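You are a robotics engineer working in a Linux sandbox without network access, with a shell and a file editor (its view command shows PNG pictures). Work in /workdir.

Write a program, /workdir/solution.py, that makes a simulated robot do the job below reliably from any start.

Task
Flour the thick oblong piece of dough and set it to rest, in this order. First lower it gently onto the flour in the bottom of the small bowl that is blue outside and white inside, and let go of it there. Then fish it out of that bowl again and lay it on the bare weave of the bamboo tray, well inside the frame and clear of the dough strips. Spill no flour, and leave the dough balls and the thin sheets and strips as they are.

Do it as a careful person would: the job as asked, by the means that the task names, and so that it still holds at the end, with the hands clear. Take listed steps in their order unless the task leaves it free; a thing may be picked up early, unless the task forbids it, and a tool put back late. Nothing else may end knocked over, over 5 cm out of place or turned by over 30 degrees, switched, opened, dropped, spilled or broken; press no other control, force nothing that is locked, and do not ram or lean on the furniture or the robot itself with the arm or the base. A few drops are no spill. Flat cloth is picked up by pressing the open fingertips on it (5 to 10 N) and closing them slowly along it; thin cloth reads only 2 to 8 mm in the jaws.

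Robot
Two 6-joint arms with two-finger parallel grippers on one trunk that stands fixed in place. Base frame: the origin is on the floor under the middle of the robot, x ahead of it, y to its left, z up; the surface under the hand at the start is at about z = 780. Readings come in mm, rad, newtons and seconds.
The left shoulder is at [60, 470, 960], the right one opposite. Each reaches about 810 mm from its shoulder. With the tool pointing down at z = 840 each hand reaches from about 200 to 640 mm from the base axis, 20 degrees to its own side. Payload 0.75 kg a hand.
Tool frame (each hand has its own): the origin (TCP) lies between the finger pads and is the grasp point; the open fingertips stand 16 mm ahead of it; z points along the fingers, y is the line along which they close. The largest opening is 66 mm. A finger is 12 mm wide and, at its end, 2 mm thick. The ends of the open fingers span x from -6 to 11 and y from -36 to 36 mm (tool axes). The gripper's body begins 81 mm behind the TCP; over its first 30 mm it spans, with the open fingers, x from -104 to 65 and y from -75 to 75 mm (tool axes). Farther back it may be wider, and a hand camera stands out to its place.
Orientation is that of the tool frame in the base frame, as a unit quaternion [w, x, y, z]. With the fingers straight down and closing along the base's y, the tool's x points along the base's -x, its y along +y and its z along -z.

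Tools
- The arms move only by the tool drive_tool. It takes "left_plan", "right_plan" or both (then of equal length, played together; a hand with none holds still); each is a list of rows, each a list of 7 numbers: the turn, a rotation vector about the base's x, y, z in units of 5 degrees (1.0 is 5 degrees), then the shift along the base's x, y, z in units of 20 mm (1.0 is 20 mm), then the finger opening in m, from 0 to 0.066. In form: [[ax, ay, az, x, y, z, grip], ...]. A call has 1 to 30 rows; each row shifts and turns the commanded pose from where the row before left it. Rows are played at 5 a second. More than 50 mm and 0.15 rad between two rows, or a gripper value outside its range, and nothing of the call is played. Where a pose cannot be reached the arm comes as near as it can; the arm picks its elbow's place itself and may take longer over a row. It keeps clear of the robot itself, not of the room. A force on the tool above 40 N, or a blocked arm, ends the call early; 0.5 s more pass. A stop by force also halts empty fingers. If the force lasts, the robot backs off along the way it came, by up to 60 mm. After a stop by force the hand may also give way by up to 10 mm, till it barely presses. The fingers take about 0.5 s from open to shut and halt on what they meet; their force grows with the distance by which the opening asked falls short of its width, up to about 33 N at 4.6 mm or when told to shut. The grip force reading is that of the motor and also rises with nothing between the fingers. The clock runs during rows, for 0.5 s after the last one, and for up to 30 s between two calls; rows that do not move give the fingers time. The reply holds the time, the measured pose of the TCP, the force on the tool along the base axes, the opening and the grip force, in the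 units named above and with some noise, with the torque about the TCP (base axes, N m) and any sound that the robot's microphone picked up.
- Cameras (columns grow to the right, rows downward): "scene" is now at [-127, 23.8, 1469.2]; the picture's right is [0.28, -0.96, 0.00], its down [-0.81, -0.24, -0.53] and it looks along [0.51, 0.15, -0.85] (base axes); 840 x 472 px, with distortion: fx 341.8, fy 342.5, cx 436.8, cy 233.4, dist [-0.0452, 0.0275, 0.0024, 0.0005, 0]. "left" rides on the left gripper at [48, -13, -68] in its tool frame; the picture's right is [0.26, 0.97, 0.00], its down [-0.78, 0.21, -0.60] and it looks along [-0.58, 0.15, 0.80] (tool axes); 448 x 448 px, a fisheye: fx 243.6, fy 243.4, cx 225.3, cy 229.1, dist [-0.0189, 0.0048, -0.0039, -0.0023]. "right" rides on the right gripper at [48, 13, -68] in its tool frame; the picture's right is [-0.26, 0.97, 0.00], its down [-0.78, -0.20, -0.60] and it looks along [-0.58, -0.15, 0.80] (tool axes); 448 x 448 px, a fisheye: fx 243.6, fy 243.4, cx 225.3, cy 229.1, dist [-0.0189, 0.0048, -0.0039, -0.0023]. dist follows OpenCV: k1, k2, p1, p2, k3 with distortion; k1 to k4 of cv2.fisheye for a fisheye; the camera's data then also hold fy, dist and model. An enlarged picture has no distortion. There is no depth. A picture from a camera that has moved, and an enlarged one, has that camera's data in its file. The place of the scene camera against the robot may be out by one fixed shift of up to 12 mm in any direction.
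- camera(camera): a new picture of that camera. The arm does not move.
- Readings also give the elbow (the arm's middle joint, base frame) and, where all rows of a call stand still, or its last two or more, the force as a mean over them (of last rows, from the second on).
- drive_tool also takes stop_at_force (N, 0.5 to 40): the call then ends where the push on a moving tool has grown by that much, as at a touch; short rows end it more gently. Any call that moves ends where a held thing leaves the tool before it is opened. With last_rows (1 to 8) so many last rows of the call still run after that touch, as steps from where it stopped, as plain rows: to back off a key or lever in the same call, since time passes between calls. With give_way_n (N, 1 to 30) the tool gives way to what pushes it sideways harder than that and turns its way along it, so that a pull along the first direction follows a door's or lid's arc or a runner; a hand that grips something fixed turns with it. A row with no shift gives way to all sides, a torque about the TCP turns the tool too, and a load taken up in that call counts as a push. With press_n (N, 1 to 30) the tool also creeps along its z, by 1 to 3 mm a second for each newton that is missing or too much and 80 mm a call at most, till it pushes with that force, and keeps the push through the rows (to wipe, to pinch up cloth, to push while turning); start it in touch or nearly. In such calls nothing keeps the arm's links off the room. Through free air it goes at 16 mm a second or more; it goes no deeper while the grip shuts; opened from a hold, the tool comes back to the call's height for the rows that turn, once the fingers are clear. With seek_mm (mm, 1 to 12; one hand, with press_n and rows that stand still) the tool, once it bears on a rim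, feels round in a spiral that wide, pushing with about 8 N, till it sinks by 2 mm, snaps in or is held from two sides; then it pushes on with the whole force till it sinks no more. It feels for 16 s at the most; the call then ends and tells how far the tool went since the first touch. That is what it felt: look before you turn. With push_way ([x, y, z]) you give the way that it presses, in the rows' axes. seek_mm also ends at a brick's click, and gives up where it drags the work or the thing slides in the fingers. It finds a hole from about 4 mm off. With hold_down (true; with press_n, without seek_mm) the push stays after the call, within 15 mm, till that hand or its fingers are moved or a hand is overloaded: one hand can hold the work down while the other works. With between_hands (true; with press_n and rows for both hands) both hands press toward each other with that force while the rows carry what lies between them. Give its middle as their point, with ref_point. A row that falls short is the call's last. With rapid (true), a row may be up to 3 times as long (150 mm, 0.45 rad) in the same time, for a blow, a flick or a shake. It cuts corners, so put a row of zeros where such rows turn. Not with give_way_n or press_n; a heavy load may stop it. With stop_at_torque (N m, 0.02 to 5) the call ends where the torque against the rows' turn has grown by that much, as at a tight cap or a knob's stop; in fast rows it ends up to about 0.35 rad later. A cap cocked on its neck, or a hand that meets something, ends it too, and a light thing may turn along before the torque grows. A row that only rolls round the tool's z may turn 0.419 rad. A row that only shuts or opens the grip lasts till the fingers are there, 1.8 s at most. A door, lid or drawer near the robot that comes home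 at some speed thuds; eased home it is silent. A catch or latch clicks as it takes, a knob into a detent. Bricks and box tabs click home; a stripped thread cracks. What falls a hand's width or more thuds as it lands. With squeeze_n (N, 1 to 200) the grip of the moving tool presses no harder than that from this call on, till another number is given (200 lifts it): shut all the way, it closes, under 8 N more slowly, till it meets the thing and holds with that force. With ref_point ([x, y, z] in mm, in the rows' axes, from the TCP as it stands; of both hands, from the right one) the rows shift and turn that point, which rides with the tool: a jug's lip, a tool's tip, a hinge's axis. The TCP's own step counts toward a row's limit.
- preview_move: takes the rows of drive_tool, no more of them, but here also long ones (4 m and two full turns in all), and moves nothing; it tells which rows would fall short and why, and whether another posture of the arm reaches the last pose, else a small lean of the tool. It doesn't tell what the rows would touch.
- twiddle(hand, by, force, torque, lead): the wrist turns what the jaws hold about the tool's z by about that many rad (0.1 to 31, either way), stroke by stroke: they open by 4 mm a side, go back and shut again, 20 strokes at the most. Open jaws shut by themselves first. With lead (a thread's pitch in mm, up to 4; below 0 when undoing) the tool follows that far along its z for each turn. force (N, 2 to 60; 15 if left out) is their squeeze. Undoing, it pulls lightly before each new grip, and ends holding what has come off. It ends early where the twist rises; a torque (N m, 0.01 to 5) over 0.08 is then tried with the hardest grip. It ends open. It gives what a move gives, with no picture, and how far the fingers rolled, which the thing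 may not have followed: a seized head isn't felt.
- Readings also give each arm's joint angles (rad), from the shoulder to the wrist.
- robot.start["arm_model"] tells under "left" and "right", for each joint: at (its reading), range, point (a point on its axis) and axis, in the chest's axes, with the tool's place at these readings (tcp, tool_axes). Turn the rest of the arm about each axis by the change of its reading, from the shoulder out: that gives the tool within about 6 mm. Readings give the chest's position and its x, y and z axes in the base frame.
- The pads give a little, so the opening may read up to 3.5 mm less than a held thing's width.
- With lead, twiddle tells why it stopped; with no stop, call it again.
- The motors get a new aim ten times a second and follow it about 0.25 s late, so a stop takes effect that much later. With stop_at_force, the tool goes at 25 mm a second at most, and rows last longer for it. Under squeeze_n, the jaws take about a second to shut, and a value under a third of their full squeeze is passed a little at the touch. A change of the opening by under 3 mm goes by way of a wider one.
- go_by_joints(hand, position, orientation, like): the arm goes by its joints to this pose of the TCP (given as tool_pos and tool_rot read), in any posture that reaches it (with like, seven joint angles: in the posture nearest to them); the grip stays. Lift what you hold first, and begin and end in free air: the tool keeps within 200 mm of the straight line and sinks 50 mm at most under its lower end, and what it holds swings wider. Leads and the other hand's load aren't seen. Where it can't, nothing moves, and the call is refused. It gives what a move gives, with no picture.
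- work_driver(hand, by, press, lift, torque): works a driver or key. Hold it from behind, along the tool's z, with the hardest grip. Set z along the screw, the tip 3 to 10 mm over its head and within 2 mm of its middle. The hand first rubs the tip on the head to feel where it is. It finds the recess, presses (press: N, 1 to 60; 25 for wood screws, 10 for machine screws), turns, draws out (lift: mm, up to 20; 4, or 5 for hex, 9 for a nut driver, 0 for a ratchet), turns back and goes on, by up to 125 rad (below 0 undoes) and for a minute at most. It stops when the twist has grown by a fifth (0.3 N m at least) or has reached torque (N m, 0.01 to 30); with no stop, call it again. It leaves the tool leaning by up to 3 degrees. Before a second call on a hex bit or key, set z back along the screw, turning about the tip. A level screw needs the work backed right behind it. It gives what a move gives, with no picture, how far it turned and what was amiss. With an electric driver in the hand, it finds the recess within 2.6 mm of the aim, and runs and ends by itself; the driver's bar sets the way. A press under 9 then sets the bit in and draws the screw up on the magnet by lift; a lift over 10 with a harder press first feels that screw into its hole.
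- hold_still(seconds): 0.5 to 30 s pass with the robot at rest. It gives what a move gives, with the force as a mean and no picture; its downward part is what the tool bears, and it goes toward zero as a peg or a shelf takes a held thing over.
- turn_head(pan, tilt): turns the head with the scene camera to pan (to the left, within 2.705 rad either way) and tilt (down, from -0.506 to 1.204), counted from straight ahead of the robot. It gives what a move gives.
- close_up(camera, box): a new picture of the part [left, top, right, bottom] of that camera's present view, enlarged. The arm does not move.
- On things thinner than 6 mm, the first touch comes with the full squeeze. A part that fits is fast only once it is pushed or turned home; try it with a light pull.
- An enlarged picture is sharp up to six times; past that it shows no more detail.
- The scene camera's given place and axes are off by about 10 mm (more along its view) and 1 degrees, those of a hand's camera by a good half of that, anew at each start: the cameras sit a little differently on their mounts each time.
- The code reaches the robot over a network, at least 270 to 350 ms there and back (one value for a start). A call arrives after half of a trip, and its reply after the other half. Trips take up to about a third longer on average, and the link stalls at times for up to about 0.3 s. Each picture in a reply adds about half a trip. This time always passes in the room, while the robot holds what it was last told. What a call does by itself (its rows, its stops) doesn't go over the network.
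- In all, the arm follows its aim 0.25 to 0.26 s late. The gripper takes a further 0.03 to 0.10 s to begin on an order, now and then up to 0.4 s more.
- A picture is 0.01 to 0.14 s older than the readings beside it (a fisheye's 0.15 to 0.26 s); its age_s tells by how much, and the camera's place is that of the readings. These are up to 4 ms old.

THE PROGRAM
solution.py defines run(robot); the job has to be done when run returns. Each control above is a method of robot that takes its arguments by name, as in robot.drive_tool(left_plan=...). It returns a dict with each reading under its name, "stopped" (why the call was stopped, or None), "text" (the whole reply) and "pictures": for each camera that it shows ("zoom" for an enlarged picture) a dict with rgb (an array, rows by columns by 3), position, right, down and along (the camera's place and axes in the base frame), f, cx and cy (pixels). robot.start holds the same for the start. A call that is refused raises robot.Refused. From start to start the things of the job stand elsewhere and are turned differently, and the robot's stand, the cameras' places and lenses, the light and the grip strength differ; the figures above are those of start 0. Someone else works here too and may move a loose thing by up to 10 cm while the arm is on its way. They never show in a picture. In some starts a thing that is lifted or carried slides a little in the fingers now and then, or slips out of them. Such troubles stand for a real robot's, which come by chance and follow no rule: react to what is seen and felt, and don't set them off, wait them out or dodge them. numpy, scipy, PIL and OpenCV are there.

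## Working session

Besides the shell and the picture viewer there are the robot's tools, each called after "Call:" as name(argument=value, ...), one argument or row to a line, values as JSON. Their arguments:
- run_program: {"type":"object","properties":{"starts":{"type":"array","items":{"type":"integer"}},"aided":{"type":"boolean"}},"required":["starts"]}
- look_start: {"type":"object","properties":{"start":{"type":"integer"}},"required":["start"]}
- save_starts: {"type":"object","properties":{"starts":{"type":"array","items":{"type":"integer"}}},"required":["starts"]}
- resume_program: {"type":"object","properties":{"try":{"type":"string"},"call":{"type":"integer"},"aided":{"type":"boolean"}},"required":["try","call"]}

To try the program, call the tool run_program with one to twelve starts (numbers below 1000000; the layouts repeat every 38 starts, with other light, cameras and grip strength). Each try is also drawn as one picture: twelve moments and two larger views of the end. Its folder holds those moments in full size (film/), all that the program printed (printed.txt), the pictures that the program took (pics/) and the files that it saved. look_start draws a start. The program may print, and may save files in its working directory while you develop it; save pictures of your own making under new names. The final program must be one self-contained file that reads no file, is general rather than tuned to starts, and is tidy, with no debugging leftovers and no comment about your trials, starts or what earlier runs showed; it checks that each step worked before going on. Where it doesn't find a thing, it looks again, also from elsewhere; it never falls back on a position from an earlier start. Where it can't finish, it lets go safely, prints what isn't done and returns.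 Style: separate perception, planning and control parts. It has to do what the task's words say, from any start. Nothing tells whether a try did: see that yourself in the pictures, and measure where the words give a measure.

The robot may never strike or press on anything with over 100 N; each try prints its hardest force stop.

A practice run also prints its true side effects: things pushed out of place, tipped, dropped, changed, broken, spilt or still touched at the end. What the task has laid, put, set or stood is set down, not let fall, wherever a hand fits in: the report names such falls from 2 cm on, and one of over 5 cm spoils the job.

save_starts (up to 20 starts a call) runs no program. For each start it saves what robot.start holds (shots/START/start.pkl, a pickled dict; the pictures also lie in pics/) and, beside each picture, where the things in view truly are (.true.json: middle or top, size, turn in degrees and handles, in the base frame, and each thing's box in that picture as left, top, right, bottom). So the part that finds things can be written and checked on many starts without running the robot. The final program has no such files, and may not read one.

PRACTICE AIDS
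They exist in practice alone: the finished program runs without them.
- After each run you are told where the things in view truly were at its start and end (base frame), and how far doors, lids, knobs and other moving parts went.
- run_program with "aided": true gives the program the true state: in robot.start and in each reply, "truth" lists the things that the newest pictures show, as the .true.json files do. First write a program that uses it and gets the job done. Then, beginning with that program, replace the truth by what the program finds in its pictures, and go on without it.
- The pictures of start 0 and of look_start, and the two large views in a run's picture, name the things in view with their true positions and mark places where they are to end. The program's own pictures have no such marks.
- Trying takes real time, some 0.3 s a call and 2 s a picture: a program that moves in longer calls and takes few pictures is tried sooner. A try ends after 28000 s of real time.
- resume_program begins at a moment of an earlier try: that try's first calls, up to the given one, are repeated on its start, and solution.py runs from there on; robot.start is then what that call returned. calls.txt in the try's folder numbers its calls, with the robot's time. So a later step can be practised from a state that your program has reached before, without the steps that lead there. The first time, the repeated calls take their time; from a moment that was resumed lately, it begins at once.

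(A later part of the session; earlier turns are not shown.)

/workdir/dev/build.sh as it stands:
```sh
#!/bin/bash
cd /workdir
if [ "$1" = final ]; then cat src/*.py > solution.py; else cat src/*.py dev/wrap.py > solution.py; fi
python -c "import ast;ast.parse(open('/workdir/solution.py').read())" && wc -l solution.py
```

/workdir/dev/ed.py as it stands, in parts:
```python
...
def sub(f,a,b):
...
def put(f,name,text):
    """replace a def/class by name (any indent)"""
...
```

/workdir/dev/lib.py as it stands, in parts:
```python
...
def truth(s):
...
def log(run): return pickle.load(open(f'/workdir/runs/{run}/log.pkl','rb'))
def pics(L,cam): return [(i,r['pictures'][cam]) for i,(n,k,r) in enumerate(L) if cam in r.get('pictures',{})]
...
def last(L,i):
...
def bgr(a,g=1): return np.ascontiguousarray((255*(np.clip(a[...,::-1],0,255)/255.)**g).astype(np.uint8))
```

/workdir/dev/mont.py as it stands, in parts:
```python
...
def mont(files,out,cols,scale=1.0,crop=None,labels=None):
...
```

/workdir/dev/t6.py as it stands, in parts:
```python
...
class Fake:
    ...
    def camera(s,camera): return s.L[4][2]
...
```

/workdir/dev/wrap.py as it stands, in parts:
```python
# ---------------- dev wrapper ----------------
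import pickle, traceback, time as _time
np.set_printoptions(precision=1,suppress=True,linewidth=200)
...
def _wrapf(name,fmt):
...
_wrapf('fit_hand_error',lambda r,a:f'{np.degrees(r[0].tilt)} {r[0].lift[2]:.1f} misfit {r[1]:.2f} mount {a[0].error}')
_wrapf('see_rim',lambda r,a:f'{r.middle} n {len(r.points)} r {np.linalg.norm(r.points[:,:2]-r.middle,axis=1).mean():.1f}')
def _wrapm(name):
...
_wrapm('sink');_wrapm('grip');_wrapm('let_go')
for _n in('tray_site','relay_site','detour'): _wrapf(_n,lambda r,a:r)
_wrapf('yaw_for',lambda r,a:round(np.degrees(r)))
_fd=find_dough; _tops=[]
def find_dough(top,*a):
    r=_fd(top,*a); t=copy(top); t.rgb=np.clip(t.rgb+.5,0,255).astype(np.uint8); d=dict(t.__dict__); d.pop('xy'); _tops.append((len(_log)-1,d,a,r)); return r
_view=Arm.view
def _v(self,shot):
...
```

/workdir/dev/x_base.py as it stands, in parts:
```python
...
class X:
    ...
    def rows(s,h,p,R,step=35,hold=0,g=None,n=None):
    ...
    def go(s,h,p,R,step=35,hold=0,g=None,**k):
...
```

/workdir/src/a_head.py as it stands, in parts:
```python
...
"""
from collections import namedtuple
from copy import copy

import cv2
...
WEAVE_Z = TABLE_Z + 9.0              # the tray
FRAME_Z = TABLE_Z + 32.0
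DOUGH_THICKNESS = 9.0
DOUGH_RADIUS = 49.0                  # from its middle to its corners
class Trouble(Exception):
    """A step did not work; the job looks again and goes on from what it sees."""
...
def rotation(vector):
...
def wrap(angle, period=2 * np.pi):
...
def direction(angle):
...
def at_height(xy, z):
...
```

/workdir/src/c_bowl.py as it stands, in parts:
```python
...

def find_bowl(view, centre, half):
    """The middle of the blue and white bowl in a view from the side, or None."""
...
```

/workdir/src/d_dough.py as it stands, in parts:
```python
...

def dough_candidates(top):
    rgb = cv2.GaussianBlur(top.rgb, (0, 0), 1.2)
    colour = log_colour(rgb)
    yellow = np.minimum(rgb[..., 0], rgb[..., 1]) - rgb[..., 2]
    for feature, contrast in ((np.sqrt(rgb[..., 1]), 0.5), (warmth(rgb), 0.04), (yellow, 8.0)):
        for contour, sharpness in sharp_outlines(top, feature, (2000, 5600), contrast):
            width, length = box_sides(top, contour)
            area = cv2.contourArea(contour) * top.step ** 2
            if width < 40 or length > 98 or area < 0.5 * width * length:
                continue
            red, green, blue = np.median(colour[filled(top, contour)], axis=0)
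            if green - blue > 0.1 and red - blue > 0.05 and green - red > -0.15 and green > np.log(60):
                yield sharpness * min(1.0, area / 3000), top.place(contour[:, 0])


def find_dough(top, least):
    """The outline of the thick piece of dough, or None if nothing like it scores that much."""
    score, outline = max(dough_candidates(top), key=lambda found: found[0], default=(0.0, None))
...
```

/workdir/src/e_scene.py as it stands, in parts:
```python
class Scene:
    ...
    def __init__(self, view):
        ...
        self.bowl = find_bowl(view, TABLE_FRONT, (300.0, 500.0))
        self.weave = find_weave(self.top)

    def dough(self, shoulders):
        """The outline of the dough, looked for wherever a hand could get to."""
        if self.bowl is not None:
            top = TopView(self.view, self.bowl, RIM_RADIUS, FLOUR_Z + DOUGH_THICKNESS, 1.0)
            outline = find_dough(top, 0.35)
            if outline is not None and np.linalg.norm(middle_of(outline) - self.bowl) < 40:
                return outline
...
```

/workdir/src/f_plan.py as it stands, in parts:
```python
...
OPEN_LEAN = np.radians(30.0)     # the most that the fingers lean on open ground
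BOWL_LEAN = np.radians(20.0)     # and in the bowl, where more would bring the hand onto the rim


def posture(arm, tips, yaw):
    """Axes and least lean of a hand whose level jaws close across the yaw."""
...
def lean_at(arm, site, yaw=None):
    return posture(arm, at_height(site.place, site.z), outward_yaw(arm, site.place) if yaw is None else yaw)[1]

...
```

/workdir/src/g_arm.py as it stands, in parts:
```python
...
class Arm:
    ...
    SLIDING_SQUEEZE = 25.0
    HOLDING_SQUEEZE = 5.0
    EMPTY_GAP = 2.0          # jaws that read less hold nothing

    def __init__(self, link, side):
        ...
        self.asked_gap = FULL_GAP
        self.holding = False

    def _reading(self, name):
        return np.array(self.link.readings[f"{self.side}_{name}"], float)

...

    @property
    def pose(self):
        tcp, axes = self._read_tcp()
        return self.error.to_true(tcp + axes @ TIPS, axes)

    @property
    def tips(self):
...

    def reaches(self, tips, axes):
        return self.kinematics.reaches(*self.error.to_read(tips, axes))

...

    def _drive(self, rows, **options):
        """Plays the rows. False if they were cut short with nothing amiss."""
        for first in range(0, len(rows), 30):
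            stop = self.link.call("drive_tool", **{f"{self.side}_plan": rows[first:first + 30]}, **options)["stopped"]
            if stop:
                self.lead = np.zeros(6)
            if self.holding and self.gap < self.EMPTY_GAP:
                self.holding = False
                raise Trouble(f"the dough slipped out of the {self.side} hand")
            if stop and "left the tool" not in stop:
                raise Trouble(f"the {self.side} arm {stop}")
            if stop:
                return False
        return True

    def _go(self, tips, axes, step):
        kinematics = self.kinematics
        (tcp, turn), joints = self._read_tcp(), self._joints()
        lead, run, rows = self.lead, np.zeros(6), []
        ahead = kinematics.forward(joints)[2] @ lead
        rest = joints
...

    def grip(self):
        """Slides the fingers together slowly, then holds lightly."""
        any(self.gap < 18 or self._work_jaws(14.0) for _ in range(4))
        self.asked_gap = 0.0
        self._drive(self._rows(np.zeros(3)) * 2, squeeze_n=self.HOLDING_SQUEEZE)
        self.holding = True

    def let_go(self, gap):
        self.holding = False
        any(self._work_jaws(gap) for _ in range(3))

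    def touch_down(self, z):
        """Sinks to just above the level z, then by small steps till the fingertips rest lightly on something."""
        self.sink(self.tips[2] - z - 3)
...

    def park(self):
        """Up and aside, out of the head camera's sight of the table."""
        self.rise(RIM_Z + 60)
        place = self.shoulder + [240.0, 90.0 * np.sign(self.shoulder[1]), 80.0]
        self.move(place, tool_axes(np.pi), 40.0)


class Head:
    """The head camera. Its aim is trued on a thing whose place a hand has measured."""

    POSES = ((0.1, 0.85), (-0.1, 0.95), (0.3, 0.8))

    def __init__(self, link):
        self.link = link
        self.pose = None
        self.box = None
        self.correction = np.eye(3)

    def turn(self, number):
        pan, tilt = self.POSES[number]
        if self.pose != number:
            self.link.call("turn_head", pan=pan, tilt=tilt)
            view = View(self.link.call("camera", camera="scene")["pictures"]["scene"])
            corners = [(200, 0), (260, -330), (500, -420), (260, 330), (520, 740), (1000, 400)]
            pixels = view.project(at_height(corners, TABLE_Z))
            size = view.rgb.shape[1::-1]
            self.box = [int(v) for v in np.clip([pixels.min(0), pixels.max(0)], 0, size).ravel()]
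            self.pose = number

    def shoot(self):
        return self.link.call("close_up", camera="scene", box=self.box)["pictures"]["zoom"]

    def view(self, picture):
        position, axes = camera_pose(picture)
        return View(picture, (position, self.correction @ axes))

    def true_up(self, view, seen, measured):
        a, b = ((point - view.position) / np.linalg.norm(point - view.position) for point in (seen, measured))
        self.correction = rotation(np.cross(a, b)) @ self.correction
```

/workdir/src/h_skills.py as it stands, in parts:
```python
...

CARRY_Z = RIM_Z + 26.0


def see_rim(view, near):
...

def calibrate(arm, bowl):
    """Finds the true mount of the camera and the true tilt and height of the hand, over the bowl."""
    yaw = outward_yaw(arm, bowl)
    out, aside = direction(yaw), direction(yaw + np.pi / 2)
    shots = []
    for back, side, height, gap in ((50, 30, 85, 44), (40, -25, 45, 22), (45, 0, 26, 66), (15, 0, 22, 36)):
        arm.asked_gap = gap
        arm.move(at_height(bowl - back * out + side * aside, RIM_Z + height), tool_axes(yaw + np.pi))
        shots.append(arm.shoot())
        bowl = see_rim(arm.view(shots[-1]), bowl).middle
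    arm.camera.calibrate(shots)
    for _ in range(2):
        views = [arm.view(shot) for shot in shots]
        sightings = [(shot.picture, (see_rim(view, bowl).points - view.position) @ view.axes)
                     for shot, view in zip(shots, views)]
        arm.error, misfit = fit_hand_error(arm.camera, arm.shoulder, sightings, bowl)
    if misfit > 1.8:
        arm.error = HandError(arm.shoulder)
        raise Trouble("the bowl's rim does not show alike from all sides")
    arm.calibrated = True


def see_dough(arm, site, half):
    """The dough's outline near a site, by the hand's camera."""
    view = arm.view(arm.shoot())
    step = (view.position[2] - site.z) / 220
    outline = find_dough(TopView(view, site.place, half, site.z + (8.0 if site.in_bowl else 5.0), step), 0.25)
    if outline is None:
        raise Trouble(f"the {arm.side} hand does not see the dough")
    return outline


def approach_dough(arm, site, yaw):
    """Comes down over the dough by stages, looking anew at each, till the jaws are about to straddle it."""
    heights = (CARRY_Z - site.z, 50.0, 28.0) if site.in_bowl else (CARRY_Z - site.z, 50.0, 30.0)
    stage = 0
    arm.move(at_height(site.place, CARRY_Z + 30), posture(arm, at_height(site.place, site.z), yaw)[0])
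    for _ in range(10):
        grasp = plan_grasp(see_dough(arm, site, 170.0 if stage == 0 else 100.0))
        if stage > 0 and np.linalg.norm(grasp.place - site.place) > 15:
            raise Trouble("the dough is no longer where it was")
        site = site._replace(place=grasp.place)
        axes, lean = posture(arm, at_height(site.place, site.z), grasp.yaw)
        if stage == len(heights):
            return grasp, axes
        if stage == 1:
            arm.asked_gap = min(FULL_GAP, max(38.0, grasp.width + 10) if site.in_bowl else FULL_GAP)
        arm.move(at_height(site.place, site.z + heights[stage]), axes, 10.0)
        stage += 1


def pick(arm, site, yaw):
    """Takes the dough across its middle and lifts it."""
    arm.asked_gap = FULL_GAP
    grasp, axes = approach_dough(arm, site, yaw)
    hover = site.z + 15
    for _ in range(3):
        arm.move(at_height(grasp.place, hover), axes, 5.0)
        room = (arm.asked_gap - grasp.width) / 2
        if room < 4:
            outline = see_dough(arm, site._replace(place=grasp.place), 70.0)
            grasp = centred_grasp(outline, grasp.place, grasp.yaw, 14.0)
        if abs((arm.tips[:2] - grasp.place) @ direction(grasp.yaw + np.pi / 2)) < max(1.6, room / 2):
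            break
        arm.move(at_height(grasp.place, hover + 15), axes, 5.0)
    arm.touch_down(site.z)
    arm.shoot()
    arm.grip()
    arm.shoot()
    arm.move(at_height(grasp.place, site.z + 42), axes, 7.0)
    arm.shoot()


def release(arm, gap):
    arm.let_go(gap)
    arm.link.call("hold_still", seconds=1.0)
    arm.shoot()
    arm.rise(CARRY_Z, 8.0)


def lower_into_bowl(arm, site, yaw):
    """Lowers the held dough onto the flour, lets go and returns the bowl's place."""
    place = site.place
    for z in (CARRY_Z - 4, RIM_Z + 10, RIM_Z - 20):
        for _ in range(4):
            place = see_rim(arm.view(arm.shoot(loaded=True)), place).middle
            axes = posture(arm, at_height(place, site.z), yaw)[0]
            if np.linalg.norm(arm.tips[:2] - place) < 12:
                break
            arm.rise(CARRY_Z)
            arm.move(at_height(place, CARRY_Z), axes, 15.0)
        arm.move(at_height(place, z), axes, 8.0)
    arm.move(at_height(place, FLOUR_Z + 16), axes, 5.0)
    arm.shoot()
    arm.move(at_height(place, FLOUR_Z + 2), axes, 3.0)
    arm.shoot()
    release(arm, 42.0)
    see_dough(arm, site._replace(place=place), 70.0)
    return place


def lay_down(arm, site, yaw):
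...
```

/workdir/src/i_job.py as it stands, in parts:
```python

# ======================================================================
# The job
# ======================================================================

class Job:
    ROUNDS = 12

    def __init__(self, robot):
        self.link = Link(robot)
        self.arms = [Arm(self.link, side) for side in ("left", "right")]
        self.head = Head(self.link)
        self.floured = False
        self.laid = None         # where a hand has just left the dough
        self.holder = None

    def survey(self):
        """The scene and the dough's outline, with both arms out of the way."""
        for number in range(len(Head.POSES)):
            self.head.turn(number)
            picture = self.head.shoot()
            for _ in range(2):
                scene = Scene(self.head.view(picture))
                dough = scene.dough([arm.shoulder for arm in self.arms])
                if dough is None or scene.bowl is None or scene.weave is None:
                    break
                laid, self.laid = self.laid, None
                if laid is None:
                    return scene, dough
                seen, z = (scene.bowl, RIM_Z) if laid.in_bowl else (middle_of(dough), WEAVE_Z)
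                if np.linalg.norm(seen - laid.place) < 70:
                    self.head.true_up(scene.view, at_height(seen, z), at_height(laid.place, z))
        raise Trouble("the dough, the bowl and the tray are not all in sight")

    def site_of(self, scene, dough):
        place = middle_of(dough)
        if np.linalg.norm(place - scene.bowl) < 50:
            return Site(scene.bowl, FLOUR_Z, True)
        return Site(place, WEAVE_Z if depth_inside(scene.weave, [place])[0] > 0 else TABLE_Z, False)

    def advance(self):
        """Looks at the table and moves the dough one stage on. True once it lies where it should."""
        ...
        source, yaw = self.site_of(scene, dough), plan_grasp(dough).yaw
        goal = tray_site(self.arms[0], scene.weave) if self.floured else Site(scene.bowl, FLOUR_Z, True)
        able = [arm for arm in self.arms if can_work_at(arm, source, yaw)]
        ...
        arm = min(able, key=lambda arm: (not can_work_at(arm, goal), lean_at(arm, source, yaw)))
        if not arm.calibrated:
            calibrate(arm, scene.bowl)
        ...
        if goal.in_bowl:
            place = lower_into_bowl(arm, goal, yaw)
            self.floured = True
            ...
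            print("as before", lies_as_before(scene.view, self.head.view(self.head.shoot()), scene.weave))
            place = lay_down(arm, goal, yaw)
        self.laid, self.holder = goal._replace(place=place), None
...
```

View /tmp/m.png

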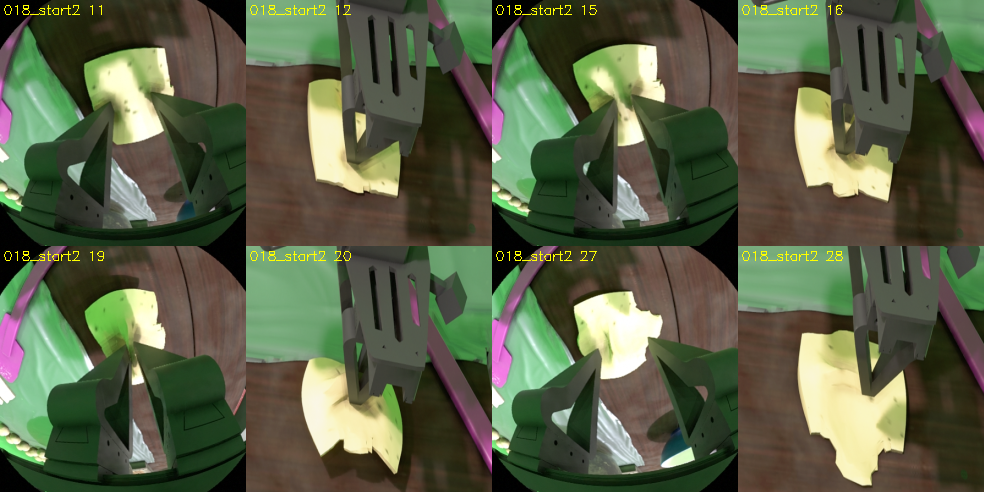

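```bash
cd /workdir/dev; cat >> lib.py <<'E'
class _Lk: pass
def hview(L,i):
    """hand view of call i as the program had it"""
    side,p=list(L[i][2]['pictures'].items())[0]
    lk=_Lk(); lk.readings=L[0][2]; a=Arm(lk,side)
    d=p.get('dbg')
    if d is None:
        d=dict([q['dbg'] for j,q in pics(L,side) if j<i and 'dbg' in q][-1]); d['gap']=last(L,i)[side+'_finger_gap']; d['loaded']=d['gap']<15
    a.camera.error=d['mount']; a.error=HandError(a.shoulder,d['err'])
    return a.view(Shot(p,d['gap'],d['loaded']))
def true(L,i,name='flatt'):
    for j in range(i%len(L),-1,-1):
        for t in L[j][2].get('truth') or []:
            if t['name'].startswith(name): return t
def gray(f,lo,hi): return cv2.applyColorMap(np.clip((f-lo)/(hi-lo)*255,0,255).astype(np.uint8),cv2.COLORMAP_TURBO)
E
cat > t10.py <<'E'
from lib import *
ims=[];lab=[]
for r,ix in (('016_start2',(55,58,69,71,73)),('016_start8',(55,)),('016_start14',None)):
    L=log(r)
    if ix is None: ix=[i for i,(n,k,x) in enumerate(L) if x.get('pictures') and i>1 and abs(true(L,i)['centre'][2]-802)<3 and true(L,i)['centre'][0]<500][2:6]
    for i in ix:
        v=View(L[i][2]['pictures']['zoom']) if 'zoom' in L[i][2]['pictures'] else hview(L,i)
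        b=next(find_rims(v,np.array(true(L,i,'cereal')['centre'][:2]),110.)).middle
        top=TopView(v,b,70,802,1.0); rgb=cv2.GaussianBlur(top.rgb,(0,0),1.)
        w=warmth(rgb); m=top.seen&(np.linalg.norm(top.xy-b,axis=-1)<65); ref=np.median(w[m])
        ims.append(np.vstack([bgr(top.rgb),gray(w-ref,-.3,.7)*top.seen[...,None]])); lab.append(f'{r[4:]} {i}')
mont(ims,'/tmp/m.png',10,1,labels=lab);print('ok')
E
python t10.py
```

```text
ok
```

View /tmp/m.png

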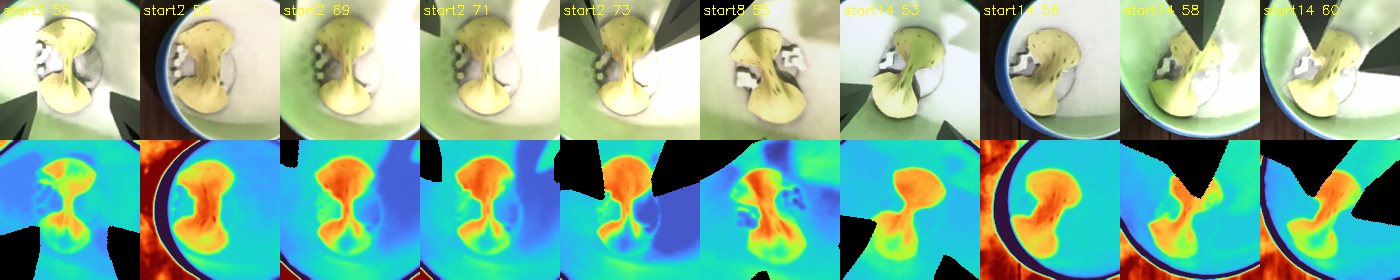

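```bash
cd /workdir/dev; cat > t11.py <<'E'
from lib import *
ims=[];lab=[]
for r in ('016_start2','016_start14'):
    L=log(r)
    ix=[i for i,(n,k,x) in enumerate(L) if x.get('pictures')][-2:]
    for i in ix:
        z='zoom' in L[i][2]['pictures']
        v=View(L[i][2]['pictures']['zoom']) if z else hview(L,i)
        b=np.array(true(L,i)['centre'][:2])
        top=TopView(v,b+(60*z,0),260 if z else 130,795,2.0 if z else 1.); rgb=cv2.GaussianBlur(top.rgb,(0,0),1.2 if z else 2)
        c=log_colour(rgb); f=c[...,1]-0.7*c[...,0]; w=warmth(rgb); m=top.seen&(np.linalg.norm(top.xy-b,axis=-1)<100)
        ims.append(np.vstack([bgr(top.rgb),gray(f-np.median(f[m]),-.3,.7)*top.seen[...,None],gray(np.median(w[m])-w,-.3,.9)*top.seen[...,None]])); lab.append(f'{r[4:]} {i}')
mont(ims,'/tmp/m.png',4,1,labels=lab);print('ok')
E
python t11.py
```

```text
ok
```

View /tmp/m.png

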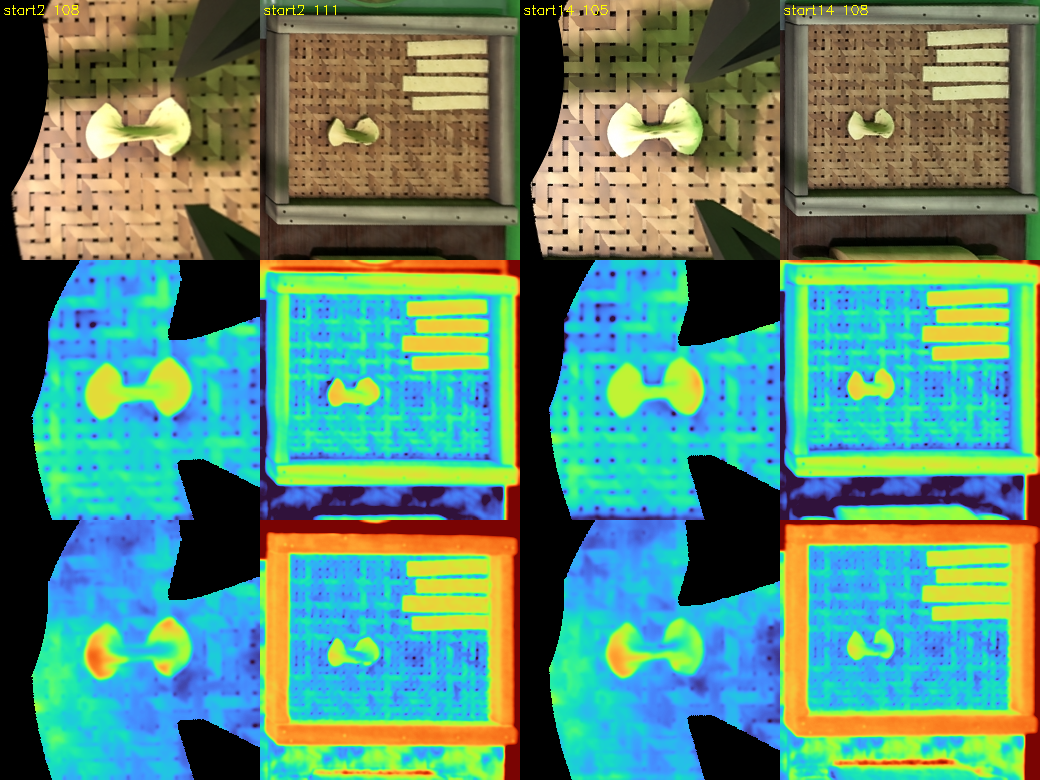

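```bash
cd /workdir/dev; cat > e1.py <<'E'
from ed import *
sub('a_head','from copy import copy\n','')
sub('a_head','FRAME_Z = TABLE_Z + 32.0\n','')
sub('dev/wrap.py','import pickle, traceback','from copy import copy\nimport pickle, traceback')
put('d_dough','dough_candidates','''
def dough_candidates(top):
    """Scores and outlines of pale yellow patches as large as the dough, flat or pinched."""
    rgb = cv2.GaussianBlur(top.rgb, (0, 0), 1.2)
    colour = log_colour(rgb)
    yellow = np.minimum(rgb[..., 0], rgb[..., 1]) - rgb[..., 2]
    unlike_wood = colour[..., 1] - 0.75 * colour[..., 0]
    for feature, contrast in ((np.sqrt(rgb[..., 1]), 0.5), (yellow, 8.0), (unlike_wood, 0.04)):
        for contour, sharpness in sharp_outlines(top, feature, (1800, 5600), contrast):
            width, length = box_sides(top, contour)
            area = cv2.contourArea(contour) * top.step ** 2
            if width < 38 or length > 120 or area < 0.4 * width * length:
                continue
            red, green, blue = np.median(colour[filled(top, contour)], axis=0)
            if green - blue > 0.08 and red - blue > 0.05 and green - red > -0.15 and green > np.log(60):
                yield sharpness * min(1.0, area / 2500), top.place(contour[:, 0])
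''')
put('d_dough','find_dough','''
def find_dough(top, least, centres, radius):
    """The outline of the dough on open ground near one of the centres, or None if nothing scores that much."""
    found = [(score, outline) for score, outline in dough_candidates(top)
             if score > least and np.linalg.norm(middle_of(outline) - centres, axis=1).min() < radius]
    return max(found, key=lambda item: item[0], default=(0.0, None))[1]


def find_dough_in_bowl(view, bowl):
    """The outline of what is yellower than the bowl's inside, or None."""
    z = FLOUR_Z + 12.0
    top = TopView(view, bowl, RIM_RADIUS, z, 1.0)
    at_rim = top.xy + (view.position[:2] - top.xy) * (RIM_Z - z) / (view.position[2] - z)
    inside = top.seen & (np.maximum(*(np.linalg.norm(xy - bowl, axis=-1) for xy in (top.xy, at_rim))) < RIM_RADIUS - 8)
    if inside.sum() < 2000:
        return None
    feature = warmth(cv2.GaussianBlur(top.rgb, (0, 0), 1.0))
    plain, yellowest = np.percentile(feature[inside], [40, 97])
    mask = (inside & (feature > plain + max(0.12, 0.42 * (yellowest - plain)))).astype(np.uint8)
    mask = cv2.morphologyEx(cv2.morphologyEx(mask, cv2.MORPH_OPEN, disc(1)), cv2.MORPH_CLOSE, disc(3))
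    contours = cv2.findContours(mask, cv2.RETR_EXTERNAL, cv2.CHAIN_APPROX_NONE)[0]
    contour = max(contours, key=cv2.contourArea, default=None)
    if contour is None or cv2.contourArea(contour) < 1000 or yellowest - plain < 0.22:
        return None
    return top.place(contour[:, 0])
''')
put('e_scene','dough','''
    def dough(self, shoulders):
        """The outline of the dough, looked for wherever a hand could get to, or None."""
        outline = find_dough_in_bowl(self.view, self.bowl)
        return find_dough(self.top, 0.45, shoulders[:, :2], 750.0) if outline is None else outline
''')
E
python e1.py; cat > t12.py <<'E'
from lib import *
sh=np.array([[60,470,960.],[60,-470,960]])
from multiprocessing import Pool
def one(a):
    r,i=a
    L=log(r); v=View(L[i][2]['pictures']['zoom']); t0=time.time()
    s=Scene(v); t=np.array(true(L,i)['centre'][:2])
    if s.bowl is None: return f'{r} {i} nobowl'
    b=find_dough_in_bowl(v,s.bowl)
    c=[(sc,middle_of(o),cv2.contourArea(o.astype(np.float32))) for sc,o in dough_candidates(s.top)]
    g=max([x for x in c if np.linalg.norm(x[1]-t)<70],key=lambda x:x[0],default=None); o=max([x for x in c if np.linalg.norm(x[1]-t)>=70],key=lambda x:x[0],default=None)
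    f=lambda x: x and f'{x[0]:.2f} {x[1].round()} {x[2]:.0f}'
    return f'{r} {i} true {t} inbowl {None if b is None else middle_of(b).round()} good {f(g)} other {f(o)} {time.time()-t0:.1f}s'
A=[]
for r in sys.argv[1:]:
  for d in sorted(glob.glob(f'/workdir/runs/{r}*')):
    r=d.split('/')[-1]; L=log(r); A+=[(r,i) for i,p in pics(L,'zoom') if p['f']<1000]
with Pool(4) as P: print('\n'.join(P.map(one,A)))
E
nproc; python t12.py 012 016
```

```text
2
012_start2 5 true [ 427. -265.] inbowl None good 0.82 [ 413. -242.] 4664 other 0.59 [875. -66.] 2898 0.9s
012_start28 5 true [ 477. -215.] inbowl None good 0.83 [ 460. -208.] 4700 other 0.60 [929. -29.] 3026 1.0s
012_start8 5 true [ 477. -215.] inbowl None good 0.80 [ 466. -200.] 5202 other 0.55 [953. -18.] 3136 1.0s
016_start14 5 true [ 427. -265.] inbowl None good 0.83 [ 407. -260.] 4834 other 0.58 [878. -86.] 3086 0.5s
016_start14 56 true [ 360. -106.] inbowl [ 346. -107.] good 0.63 [ 354. -108.] 3430 other 0.58 [ 877. -137.] 3018 0.2s
016_start14 90 true [647. 414.] inbowl None good None other 0.58 [875.  12.] 2800 1.0s
016_start14 108 true [651. 413.] inbowl None good 0.69 [639. 407.] 3858 other 0.58 [ 877. -137.] 2964 0.2s
016_start2 5 true [ 427. -265.] inbowl None good 0.82 [ 413. -242.] 4660 other 0.59 [875. -65.] 2922 0.9s
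016_start2 58 true [326.  -8.] inbowl [317.   4.] good 0.59 [326.   5.] 3514 other 0.59 [875. -65.] 2976 0.9s
016_start2 94 true [643. 410.] inbowl None good None other 0.58 [875. -65.] 3032 0.2s
016_start2 111 true [651. 408.] inbowl None good 0.70 [645. 417.] 4228 other 0.59 [875. -65.] 2942 0.2s
016_start8 5 true [ 477. -215.] inbowl None good 0.81 [ 466. -200.] 5226 other 0.55 [954. -18.] 3160 0.3s
```

```bash
cd /workdir/dev; cat > e2.py <<'E'
from ed import *
sub('g_arm','''    HOLDING_SQUEEZE = 5.0
    EMPTY_GAP = 2.0          # jaws that read less hold nothing
''','''    HOLDING_SQUEEZE = 3.0
    LEAST_GAP = 2.5          # the pads must not meet through the dough
''')
sub('g_arm','''        self.holding = False

    def _reading''','''        self.holding = False
        self.parked = False

    def _reading''')
sub('g_arm','''    def reaches(self, tips, axes):
        return self.kin''','''    @property
    def empty(self):
        return self.gap < self.LEAST_GAP + 1 and self._reading("finger_force") < 0.7

    def reaches(self, tips, axes):
        return self.kin''')
put('g_arm','shoot','''
    def shoot(self):
        picture = self.link.call("camera", camera=self.side)["pictures"][self.side]
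        return Shot(picture, self.gap, self.holding)
''')
put('g_arm','_drive','''
    def _drive(self, rows, **options):
        """Plays the rows. False if they were cut short with nothing amiss."""
        self.parked = False
        for first in range(0, len(rows), 30):
            plan = {f"{self.side}_plan": rows[first:first + 30]}
            stop = self.link.call("drive_tool", **plan, **options)["stopped"]
            if stop:
                self.lead = np.zeros(6)
                self.link.call("hold_still", seconds=0.5)
            if self.holding and self.empty:
                self.holding = False
                raise Trouble(f"the {self.side} hand has lost the dough")
            # Dough that yields in the jaws is also reported as having left them.
            if stop and "left the tool" not in stop:
                raise Trouble(f"the {self.side} arm {stop}")
            if stop:
                return False
        return True
''')
put('g_arm','grip','''
    def grip(self):
        """Slides the fingers together slowly, then holds lightly."""
        for _ in range(4):
            if self.gap < 11 or self._work_jaws(8.0):
                break
        self.asked_gap, self.holding = self.LEAST_GAP, True
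        self._drive(self._rows(np.zeros(3)) * 2, squeeze_n=self.HOLDING_SQUEEZE)
''')
put('g_arm','let_go','''
    def let_go(self, gap):
        self.holding = False
        if not any(self._work_jaws(gap) for _ in range(3)) or self.gap < gap / 2:
            raise Trouble(f"the {self.side} hand did not open")
''')
put('g_arm','touch_down','''
    def ease_down(self, z, lowest):
        """Sinks to just above z, then by small steps till the fingertips rest lightly on something.

        Returns whether they did so above the lowest level.
        """
        self.sink(self.tips[2] - z - 3)
        pressed = max(0.0, self.tips[2] - z - 4)
        while pressed < 2.5:
            aim = self.tips[2] - 2.0
            if aim < lowest - 1:
                return False
            self.sink(2.0)
            short = self.tips[2] - aim
            pressed = pressed + short if short > 1.0 else 0.0
        self.sink(1.0 - pressed)
        return True
''')
put('g_arm','park','''
    def park(self):
        """Up and aside, out of the head camera's sight of the table."""
        if not self.parked:
            self.rise(RIM_Z + 60)
            place = self.shoulder + [240.0, 90.0 * np.sign(self.shoulder[1]), 80.0]
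            self.move(place, tool_axes(np.pi), 40.0)
            self.parked = True
''')
put('h_skills','see_rim','''
def look_for(arm, name, find):
    """What `find` makes out in the hand's view; at need the hand rises and looks again."""
    for z in (0.0, CARRY_Z + 30, CARRY_Z + 100):
        arm.rise(z)
        found = find(arm.view(arm.shoot()))
        if found is not None:
            return found
    raise Trouble(f"the {arm.side} hand does not see the {name}")


def see_bowl(arm, near):
    return look_for(arm, "bowl", lambda view: find_rim(view, near)).middle
''')
sub('c_bowl','def find_bowl(','''def find_rim(view, near):
    return next(find_rims(view, near, 110.0), None)


def find_bowl(''')
put('h_skills','calibrate','''
def calibrate(arm, bowl):
    """Finds the true mount of the camera and the true tilt and height of the hand, over the bowl."""
    def sight(shot):
        view = arm.view(shot)
        rim = find_rim(view, bowl)
        if rim is None:
            raise Trouble(f"the {arm.side} hand does not see the bowl")
        return rim.middle, (rim.points - view.position) @ view.axes

    shots = []
    for back, side, height, gap in ((50, 30, 85, 44), (40, -25, 45, 22), (45, 0, 26, 66), (15, 0, 22, 36)):
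        arm.asked_gap = gap
        for _ in range(2):
            aimed_at, yaw = bowl, outward_yaw(arm, bowl)
            place = bowl - back * direction(yaw) + side * direction(yaw + np.pi / 2)
            arm.move(at_height(place, RIM_Z + height), tool_axes(yaw + np.pi))
            shot = arm.shoot()
            bowl = sight(shot)[0]
            if np.linalg.norm(bowl - aimed_at) < 50:
                break
        shots.append(shot)
    arm.camera.calibrate(shots)
    for _ in range(2):
        sightings = [(shot.picture, sight(shot)[1]) for shot in shots]
        arm.error, misfit = fit_hand_error(arm.camera, arm.shoulder, sightings, bowl)
    if misfit > 1.8:
        arm.error = HandError(arm.shoulder)
        raise Trouble("the bowl's rim does not show alike from all sides")
    arm.calibrated = True
    arm.rise(CARRY_Z + 20)
''')
put('h_skills','see_dough','''
def see_dough(arm, site, radius):
    """The dough's outline near a site, by the hand's camera."""
    def find(view):
        if site.in_bowl:
            rim = find_rim(view, site.place)
            return None if rim is None else find_dough_in_bowl(view, rim.middle)
        top = TopView(view, site.place, radius + 50, site.z + 5, (view.position[2] - site.z) / 220)
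        return find_dough(top, 0.25, [site.place], radius)

    return look_for(arm, "dough", find)


def hover(arm, site, yaw):
    """Takes the open hand high over a site and returns the outline of the dough there."""
    arm.asked_gap = FULL_GAP
    arm.move(at_height(site.place, CARRY_Z + 30), posture(arm, site, yaw)[0])
    return see_dough(arm, site, 150.0)
''')
put('h_skills','approach_dough','''
def approach_dough(arm, site, yaw):
    """Comes down over the dough by stages, looking anew at each."""
    grasp = plan_grasp(hover(arm, site, yaw))
    for z in (CARRY_Z,) if site.in_bowl else (CARRY_Z, site.z + 50, site.z + 30):
        site = site._replace(place=grasp.place)
        arm.move(at_height(site.place, z), posture(arm, site, grasp.yaw)[0], 10.0)
        grasp = plan_grasp(see_dough(arm, site, 50.0))
        if np.linalg.norm(grasp.place - site.place) > 20:
            raise Trouble("the dough is no longer where it was")
    return grasp, posture(arm, site._replace(place=grasp.place), grasp.yaw)[0]


def straddle(arm, site, grasp, axes):
    """Centres the open jaws just above the dough."""
    z = site.z + 15
    spare = (arm.asked_gap - grasp.width) / 2
    for attempt in range(3):
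        if attempt:
            arm.move(at_height(grasp.place, z + 15), axes, 5.0)
        arm.move(at_height(grasp.place, z), axes, 5.0)
        if spare < 4 and not site.in_bowl:
            outline = see_dough(arm, site._replace(place=grasp.place), 25.0)
            grasp = centred_grasp(outline, grasp.place, grasp.yaw, 14.0)
        if abs((arm.tips[:2] - grasp.place) @ direction(grasp.yaw + np.pi / 2)) < max(1.6, 0.6 * spare):
            break


def touch_down(arm, z):
    if not arm.ease_down(z, z - 20):
        raise Trouble("the fingertips did not meet the surface")
''')
put('h_skills','pick','''
def pick(arm, site, yaw):
    """Takes the dough across its middle and lifts it."""
    grasp, axes = approach_dough(arm, site, yaw)
    if site.in_bowl:
        arm.asked_gap = float(np.clip(grasp.width + 14, BOWL_GAP, FULL_GAP))
        arm.move(at_height(grasp.place, RIM_Z - 8), axes, 8.0)
    straddle(arm, site, grasp, axes)
    if site.in_bowl:
        arm.ease_down(FLOUR_Z + 2, FLOUR_Z + 3)
    else:
        touch_down(arm, site.z)
    arm.grip()
    arm.move(at_height(arm.tips, site.z + 42), axes, 7.0)
    arm.rise(CARRY_Z, 12.0)


def carry(arm, via, site, yaw):
    arm.move(at_height(via, CARRY_Z), tool_axes(outward_yaw(arm, via) + np.pi), 25.0)
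    arm.move(at_height(site.place, CARRY_Z), posture(arm, site, yaw)[0], 25.0)
''')
sub('h_skills','CARRY_Z = RIM_Z + 26.0\n','CARRY_Z = RIM_Z + 26.0\nBOWL_GAP = 40.0          # jaws opened this far stay clear of the bowl\'s wall\n')
put('h_skills','release','''
def release(arm, gap):
    arm.let_go(gap)
    arm.link.call("hold_still", seconds=0.5)
    arm.rise(CARRY_Z, 8.0)
''')
put('h_skills','lower_into_bowl','''
def lower_into_bowl(arm, site, yaw):
    """Lowers the held dough onto the flour and lets go. Returns the site as the hand found it."""
    for z in (CARRY_Z - 4, RIM_Z + 10, RIM_Z - 20):
        for _ in range(4):
            site = site._replace(place=see_bowl(arm, site.place))
            axes, lean = posture(arm, site, yaw)
            if lean > BOWL_LEAN + LEAN_SLACK:
                raise Trouble(f"the bowl is too far for the {arm.side} hand")
            if np.linalg.norm(arm.tips[:2] - site.place) < 12:
                break
            arm.rise(CARRY_Z)
            arm.move(at_height(site.place, CARRY_Z), axes, 15.0)
        else:
            raise Trouble("the hand did not get over the middle of the bowl")
        arm.move(at_height(site.place, z), axes, 8.0)
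    arm.move(at_height(site.place, FLOUR_Z + 16), axes, 5.0)
    arm.ease_down(FLOUR_Z + 1, FLOUR_Z)
    release(arm, BOWL_GAP)
    return site
''')
put('h_skills','lay_down','''
def set_down(arm, site, yaw):
    """Leaves the held dough at the site under the hand. Returns where that was."""
    if site.in_bowl:
        return lower_into_bowl(arm, site, yaw)
    arm.move(at_height(site.place, site.z + 24), posture(arm, site, yaw)[0], 10.0)
    arm.ease_down(site.z + 4, site.z + 2)
    release(arm, FULL_GAP)
    return site
''')
put('f_plan','posture','''
def posture(arm, site, yaw):
    """Axes and least lean of a hand whose level jaws close across the yaw."""
    tips = at_height(site.place, site.z)
    middle = outward_yaw(arm, site.place) + np.pi
    heading = middle + wrap(yaw - middle, np.pi)
    for lean in np.radians(np.arange(0.0, 45.0, 0.5)):
        axes = tool_axes(heading, -lean)
        if arm.reaches(tips, axes):
            break
    return axes, lean
''')
sub('f_plan','posture(arm, at_height(site.place, site.z), outward','posture(arm, site, outward')
sub('f_plan','onto the rim\n','onto the rim\nLEAN_SLACK = np.radians(6.0)     # allowed on top where a close look moves the goal\n')
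open('/workdir/src/i_job.py','w').write('''

# ======================================================================
# The job
# ======================================================================

class Job:
    """Works in rounds: each clears the view, looks at the table and moves the dough one stage on."""

    ROUNDS = 14

    def __init__(self, robot):
        link = Link(robot)
        self.arms = [Arm(link, side) for side in ("left", "right")]
        self.head = Head(link)
        self.floured = False
        self.taken_from = None       # the site and the yaw of the newest pick
        self.left_at = None          # where the dough was set down, unless it has been lifted since
        self.last_place = None       # where a hand last had it
        self.measured_bowl = None    # the bowl's place as a hand has just seen it

    def stand_back(self):
        """Puts a held dough back where it was taken and parks both arms."""
        for arm in self.arms:
            if arm.holding:
                site, yaw = self.taken_from
                arm.rise(CARRY_Z + 20)
                arm.move(at_height(site.place, CARRY_Z + 20), posture(arm, site, yaw)[0], 25.0)
                self.set_down(arm, site, yaw)
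            elif arm.gap < 15:
                arm.let_go(BOWL_GAP)
            arm.park()

    def survey(self):
        picture = self.head.shoot()
        scene = Scene(self.head.view(picture))
        measured, self.measured_bowl = self.measured_bowl, None
        if scene.complete and measured is not None and np.linalg.norm(scene.bowl - measured) < 70:
            self.head.true_up(scene.view, at_height(scene.bowl, RIM_Z), at_height(measured, RIM_Z))
            scene = Scene(self.head.view(picture))
        if not scene.complete:
            self.head.look_elsewhere()
            raise Trouble("the bowl and the tray are not both in sight")
        return scene

    def find_dough(self, scene):
        """The dough's outline by the head's camera, or else by a hand where the dough last was."""
        outline = scene.dough(np.array([arm.shoulder for arm in self.arms]))
        if outline is not None:
            return outline
        place, self.last_place = self.last_place, None
        if place is None:
            self.head.look_elsewhere()
            raise Trouble("the dough is not in sight")
        site = site_at(scene, place)
        arm = min(self.arms, key=lambda arm: (not arm.calibrated, lean_at(arm, site)))
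        outline = hover(arm, site, outward_yaw(arm, site.place))
        arm.park()
        return outline

    def set_down(self, arm, site, yaw):
        self.left_at = set_down(arm, site, yaw)
        if site.in_bowl:
            self.measured_bowl = self.left_at.place

    def transfer(self, arm, scene, source, yaw, goal):
        self.taken_from = source, yaw
        try:
            pick(arm, source, yaw)
            self.left_at = None
            yaw = yaw_for(sorted(self.arms, key=lambda other: other is not arm), goal)
            carry(arm, detour(scene, source.place, goal.place), goal, yaw)
            if goal.z == WEAVE_Z and not lies_as_before(scene.view, self.head.view(self.head.shoot()), scene.weave):
                raise Trouble("the tray has been moved")
            self.set_down(arm, goal, yaw)
        finally:
            self.last_place = arm.tips[:2]

    def advance(self):
        """One round. True once the dough lies where it should."""
        self.stand_back()
        scene = self.survey()
        dough = self.find_dough(scene)
        source, yaw = site_at(scene, middle_of(dough)), plan_grasp(dough).yaw
        was_set_down = self.left_at is not None and self.left_at.z == source.z
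        self.floured |= was_set_down and source.in_bowl
        if self.floured and was_set_down and depth_inside(scene.weave, dough).min() > 20:
            return True
        goal = tray_site(self.arms, scene.weave) if self.floured else site_at(scene, scene.bowl)
        able = [arm for arm in self.arms if can_work_at(arm, source, yaw)]
        if not able:
            raise Trouble("the dough lies out of reach")
        arm = min(able, key=lambda arm: (not can_work_at(arm, goal), lean_at(arm, source, yaw)))
        if not arm.calibrated:
            calibrate(arm, scene.bowl)
        if not can_work_at(arm, goal):
            goal = relay_site(self.arms, scene, source.place)
        self.transfer(arm, scene, source, yaw, goal)
        return False

    def give_up(self):
        for arm in self.arms:
            with suppress(Trouble):
                if arm.holding:
                    arm.ease_down(arm.tips[2] - 20, TABLE_Z)
                    release(arm, BOWL_GAP)
                arm.park()
        print("Not done: the dough is " + ("floured, but not" if self.floured else "neither floured nor")
              + " seen to rest well inside the tray.")

    def run(self):
        for _ in range(self.ROUNDS):
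            try:
                if self.advance():
                    print("Done: the floured dough rests on the tray's bare weave.")
                    return
            except Trouble as trouble:
                print(f"Looking again, since {trouble}.")
        self.give_up()


def run(robot):
    Job(robot).run()
''')
sub('a_head','from collections import namedtuple\n','from collections import namedtuple\nfrom contextlib import suppress\n')
sub('e_scene','        self.weave = find_weave(self.top)\n','        self.weave = find_weave(self.top)\n        self.complete = self.bowl is not None and self.weave is not None\n')
sub('f_plan','def posture(','''def site_at(scene, place):
    if np.linalg.norm(place - scene.bowl) < 50:
        return Site(scene.bowl, FLOUR_Z, True)
    return Site(place, WEAVE_Z if depth_inside(cv2.convexHull(np.float32(scene.weave)), [place])[0] > 0 else TABLE_Z, False)


def posture(''')
put('f_plan','tray_site','''
def tray_site(arms, weave):
    """A place on the bare weave, far from the frame and the strips and in easy reach."""
    places = grid(middle_of(weave), 220.0, 8.0)
    room = depth_inside(weave, places)
    strain = np.min([overreach(arm, places) for arm in arms], axis=0)
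    score = np.minimum(room, 90 + 0.4 * (room - 90)) - 0.004 * strain ** 2
    return Site(places[np.argmax(score)], WEAVE_Z, False)
''')
put('g_arm','Head','''
class Head:
    """The head camera. Its aim is trued on a thing whose place a hand has measured."""

    POSES = ((0.1, 0.85), (-0.1, 0.95), (0.3, 0.8))
    WORK_AREA = ((200, 0), (260, -330), (500, -420), (260, 330), (520, 740), (1000, 400))

    def __init__(self, link):
        self.link = link
        self.poses = cycle(self.POSES)
        self.box = None
        self.correction = np.eye(3)

    def look_elsewhere(self):
        pan, tilt = next(self.poses)
        self.link.call("turn_head", pan=pan, tilt=tilt)
        view = View(self.link.call("camera", camera="scene")["pictures"]["scene"])
        pixels = view.project(at_height(self.WORK_AREA, TABLE_Z))
        self.box = [int(v) for v in np.clip([pixels.min(0), pixels.max(0)], 0, view.rgb.shape[1::-1]).ravel()]

    def shoot(self):
        if self.box is None:
            self.look_elsewhere()
        return self.link.call("close_up", camera="scene", box=self.box)["pictures"]["zoom"]

    def view(self, picture):
        position, axes = camera_pose(picture)
        return View(picture, (position, self.correction @ axes))

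    def true_up(self, view, seen, measured):
        a, b = ((point - view.position) / np.linalg.norm(point - view.position) for point in (seen, measured))
        self.correction = rotation(np.cross(a, b)) @ self.correction
''')
sub('a_head','import suppress\n','import suppress\nfrom itertools import cycle\n')
sub('dev/wrap.py',"_wrapf('see_rim',lambda r,a:f'","_wrapf('find_rim',lambda r,a:r and f'")
sub('dev/wrap.py',"_view=Arm.view","""_fb=find_dough_in_bowl
def find_dough_in_bowl(view,bowl):
    r=_fb(view,bowl); t=TopView(view,bowl,74.,802.,1.); t.rgb=np.clip(t.rgb+.5,0,255).astype(np.uint8); d=dict(t.__dict__); d.pop('xy'); _tops.append((len(_log)-1,d,'bowl',r)); return r
_view=Arm.view""")
sub('dev/wrap.py',"('tray_site','relay_site','detour')","('tray_site','relay_site','detour','lies_as_before','site_at')")
E
python e2.py && ./build.sh; python - <<'E'
import sys; sys.path.insert(0,'/workdir/dev')
from lib import *
for s in range(38):
    T=truth(s); b=np.array(T['cereal bowl']['centre'][:2])
    print(s,[[int(v) for v in T[n]['centre'][:2]] if n in T else None for n in('flattened dough piece','cereal bowl','bamboo tray')],T['bamboo tray']['yaw'],int(np.linalg.norm(b-(60,-470))),int(np.linalg.norm(b-(60,470))))
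E
```

```text
0 [[427, -165], [283, 183], [730, 472]] -90.0 690 363
1 [[427, -215], [280, 116], [742, 454]] 89.0 625 416
2 [[427, -265], [328, -4], [730, 373]] -90.0 537 544
3 [[427, -215], [303, 143], [680, 440]] -95.0 659 407
4 [[427, -215], [373, 93], [730, 423]] -90.0 644 489
5 [[477, -215], [325, -41], [775, 445]] 93.0 504 575
6 [[427, -215], [328, 155], [730, 422]] -90.0 680 413
7 [[427, -165], [304, 57], [730, 473]] -90.0 580 479
8 [[477, -215], [326, 125], [780, 423]] -90.0 651 435
9 [[427, -265], [322, 58], [730, 373]] -90.0 589 488
10 [[427, -215], [350, -80], [730, 423]] -90.0 486 621
11 [[427, -265], [324, 48], [743, 414]] 89.0 581 497
12 [[477, -215], [365, 30], [740, 459]] 95.0 585 535
13 [[477, -265], [412, -47], [780, 373]] -90.0 550 625
14 [[427, -265], [361, -108], [730, 372]] -90.0 470 651
15 [[477, -215], [392, -64], [783, 412]] -89.0 524 628
16 [[427, -215], [323, -62], [730, 422]] -90.0 485 593
17 [[477, -215], [345, 71], [780, 423]] -90.0 611 490
18 [[427, -215], [284, 14], [730, 422]] -90.0 533 508
19 [[477, -265], [436, -109], [780, 373]] -90.0 521 690
20 [[427, -215], [301, 7], [745, 433]] 95.0 534 521
21 [[427, -215], [285, -27], [700, 452]] 92.0 496 545
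22 [[427, -215], [277, 59], [731, 456]] 86.0 571 464
23 [[427, -215], [310, -8], [719, 419]] -87.0 525 539
24 [[427, -215], [376, 146], [730, 422]] -90.0 692 452
25 [[427, -215], [347, 143], [683, 469]] -89.0 676 435
26 [[427, -215], [366, 116], [748, 445]] -92.0 661 467
27 [[427, -215], [285, 135], [653, 408]] -90.0 645 403
28 [[477, -215], [356, -31], [738, 454]] 83.0 529 581
29 [[427, -215], [302, 90], [730, 423]] -90.0 610 450
30 [[427, -215], [383, 21], [743, 440]] 86.0 587 553
31 [[427, -215], [346, 119], [730, 423]] -90.0 654 452
32 [[427, -215], [290, 100], [755, 444]] -90.0 614 435
33 [[427, -215], [364, 120], [730, 422]] -90.0 663 463
34 [[427, -215], [369, 94], [741, 439]] 89.0 643 486
35 [[427, -215], [328, 64], [730, 422]] -90.0 597 486
36 [[427, -165], [339, 76], [645, 496]] 88.0 613 482
37 [[477, -215], [394, 103], [780, 423]] -90.0 663 496Traceback (most recent call last):
  File "/workdir/dev/e2.py", line 20, in <module>
    put('g_arm','shoot','''
    ~~~^^^^^^^^^^^^^^^^^^^^
        def shoot(self):
        ^^^^^^^^^^^^^^^^
            picture = self.link.call("camera", camera=self.side)["pictures"][self.side]
            ^^^^^^^^^^^^^^^^^^^^^^^^^^^^^^^^^^^^^^^^^^^^^^^^^^^^^^^^^^^^^^^^^^^^^^^^^^^
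            return Shot(picture, self.gap, self.holding)
            ^^^^^^^^^^^^^^^^^^^^^^^^^^^^^^^^^^^^^^^^^^^^
    ''')
    ^^^^
  File "/workdir/dev/ed.py", line 7, in put
    ix=[i for i,l in enumerate(L) if re.match(rf'\s*(def|class) {name}\b',l)]; assert len(ix)==1,(name,ix)
                                                                                      ^^^^^^^^^^
AssertionError: ('shoot', [74, 215])
```

```bash
cd /workdir/dev; python - <<'E'
s=open('e2.py').read()
i=s.index("put('g_arm','_drive'")
open('e2.py','w').write("from ed import *\nsub('g_arm','def shoot(self, loaded=False)','def shoot(self)')\nsub('g_arm','self.gap, loaded)','self.gap, self.holding)')\n"+s[i:])
E
python e2.py && ./build.sh
```

```text
1249 solution.py
```

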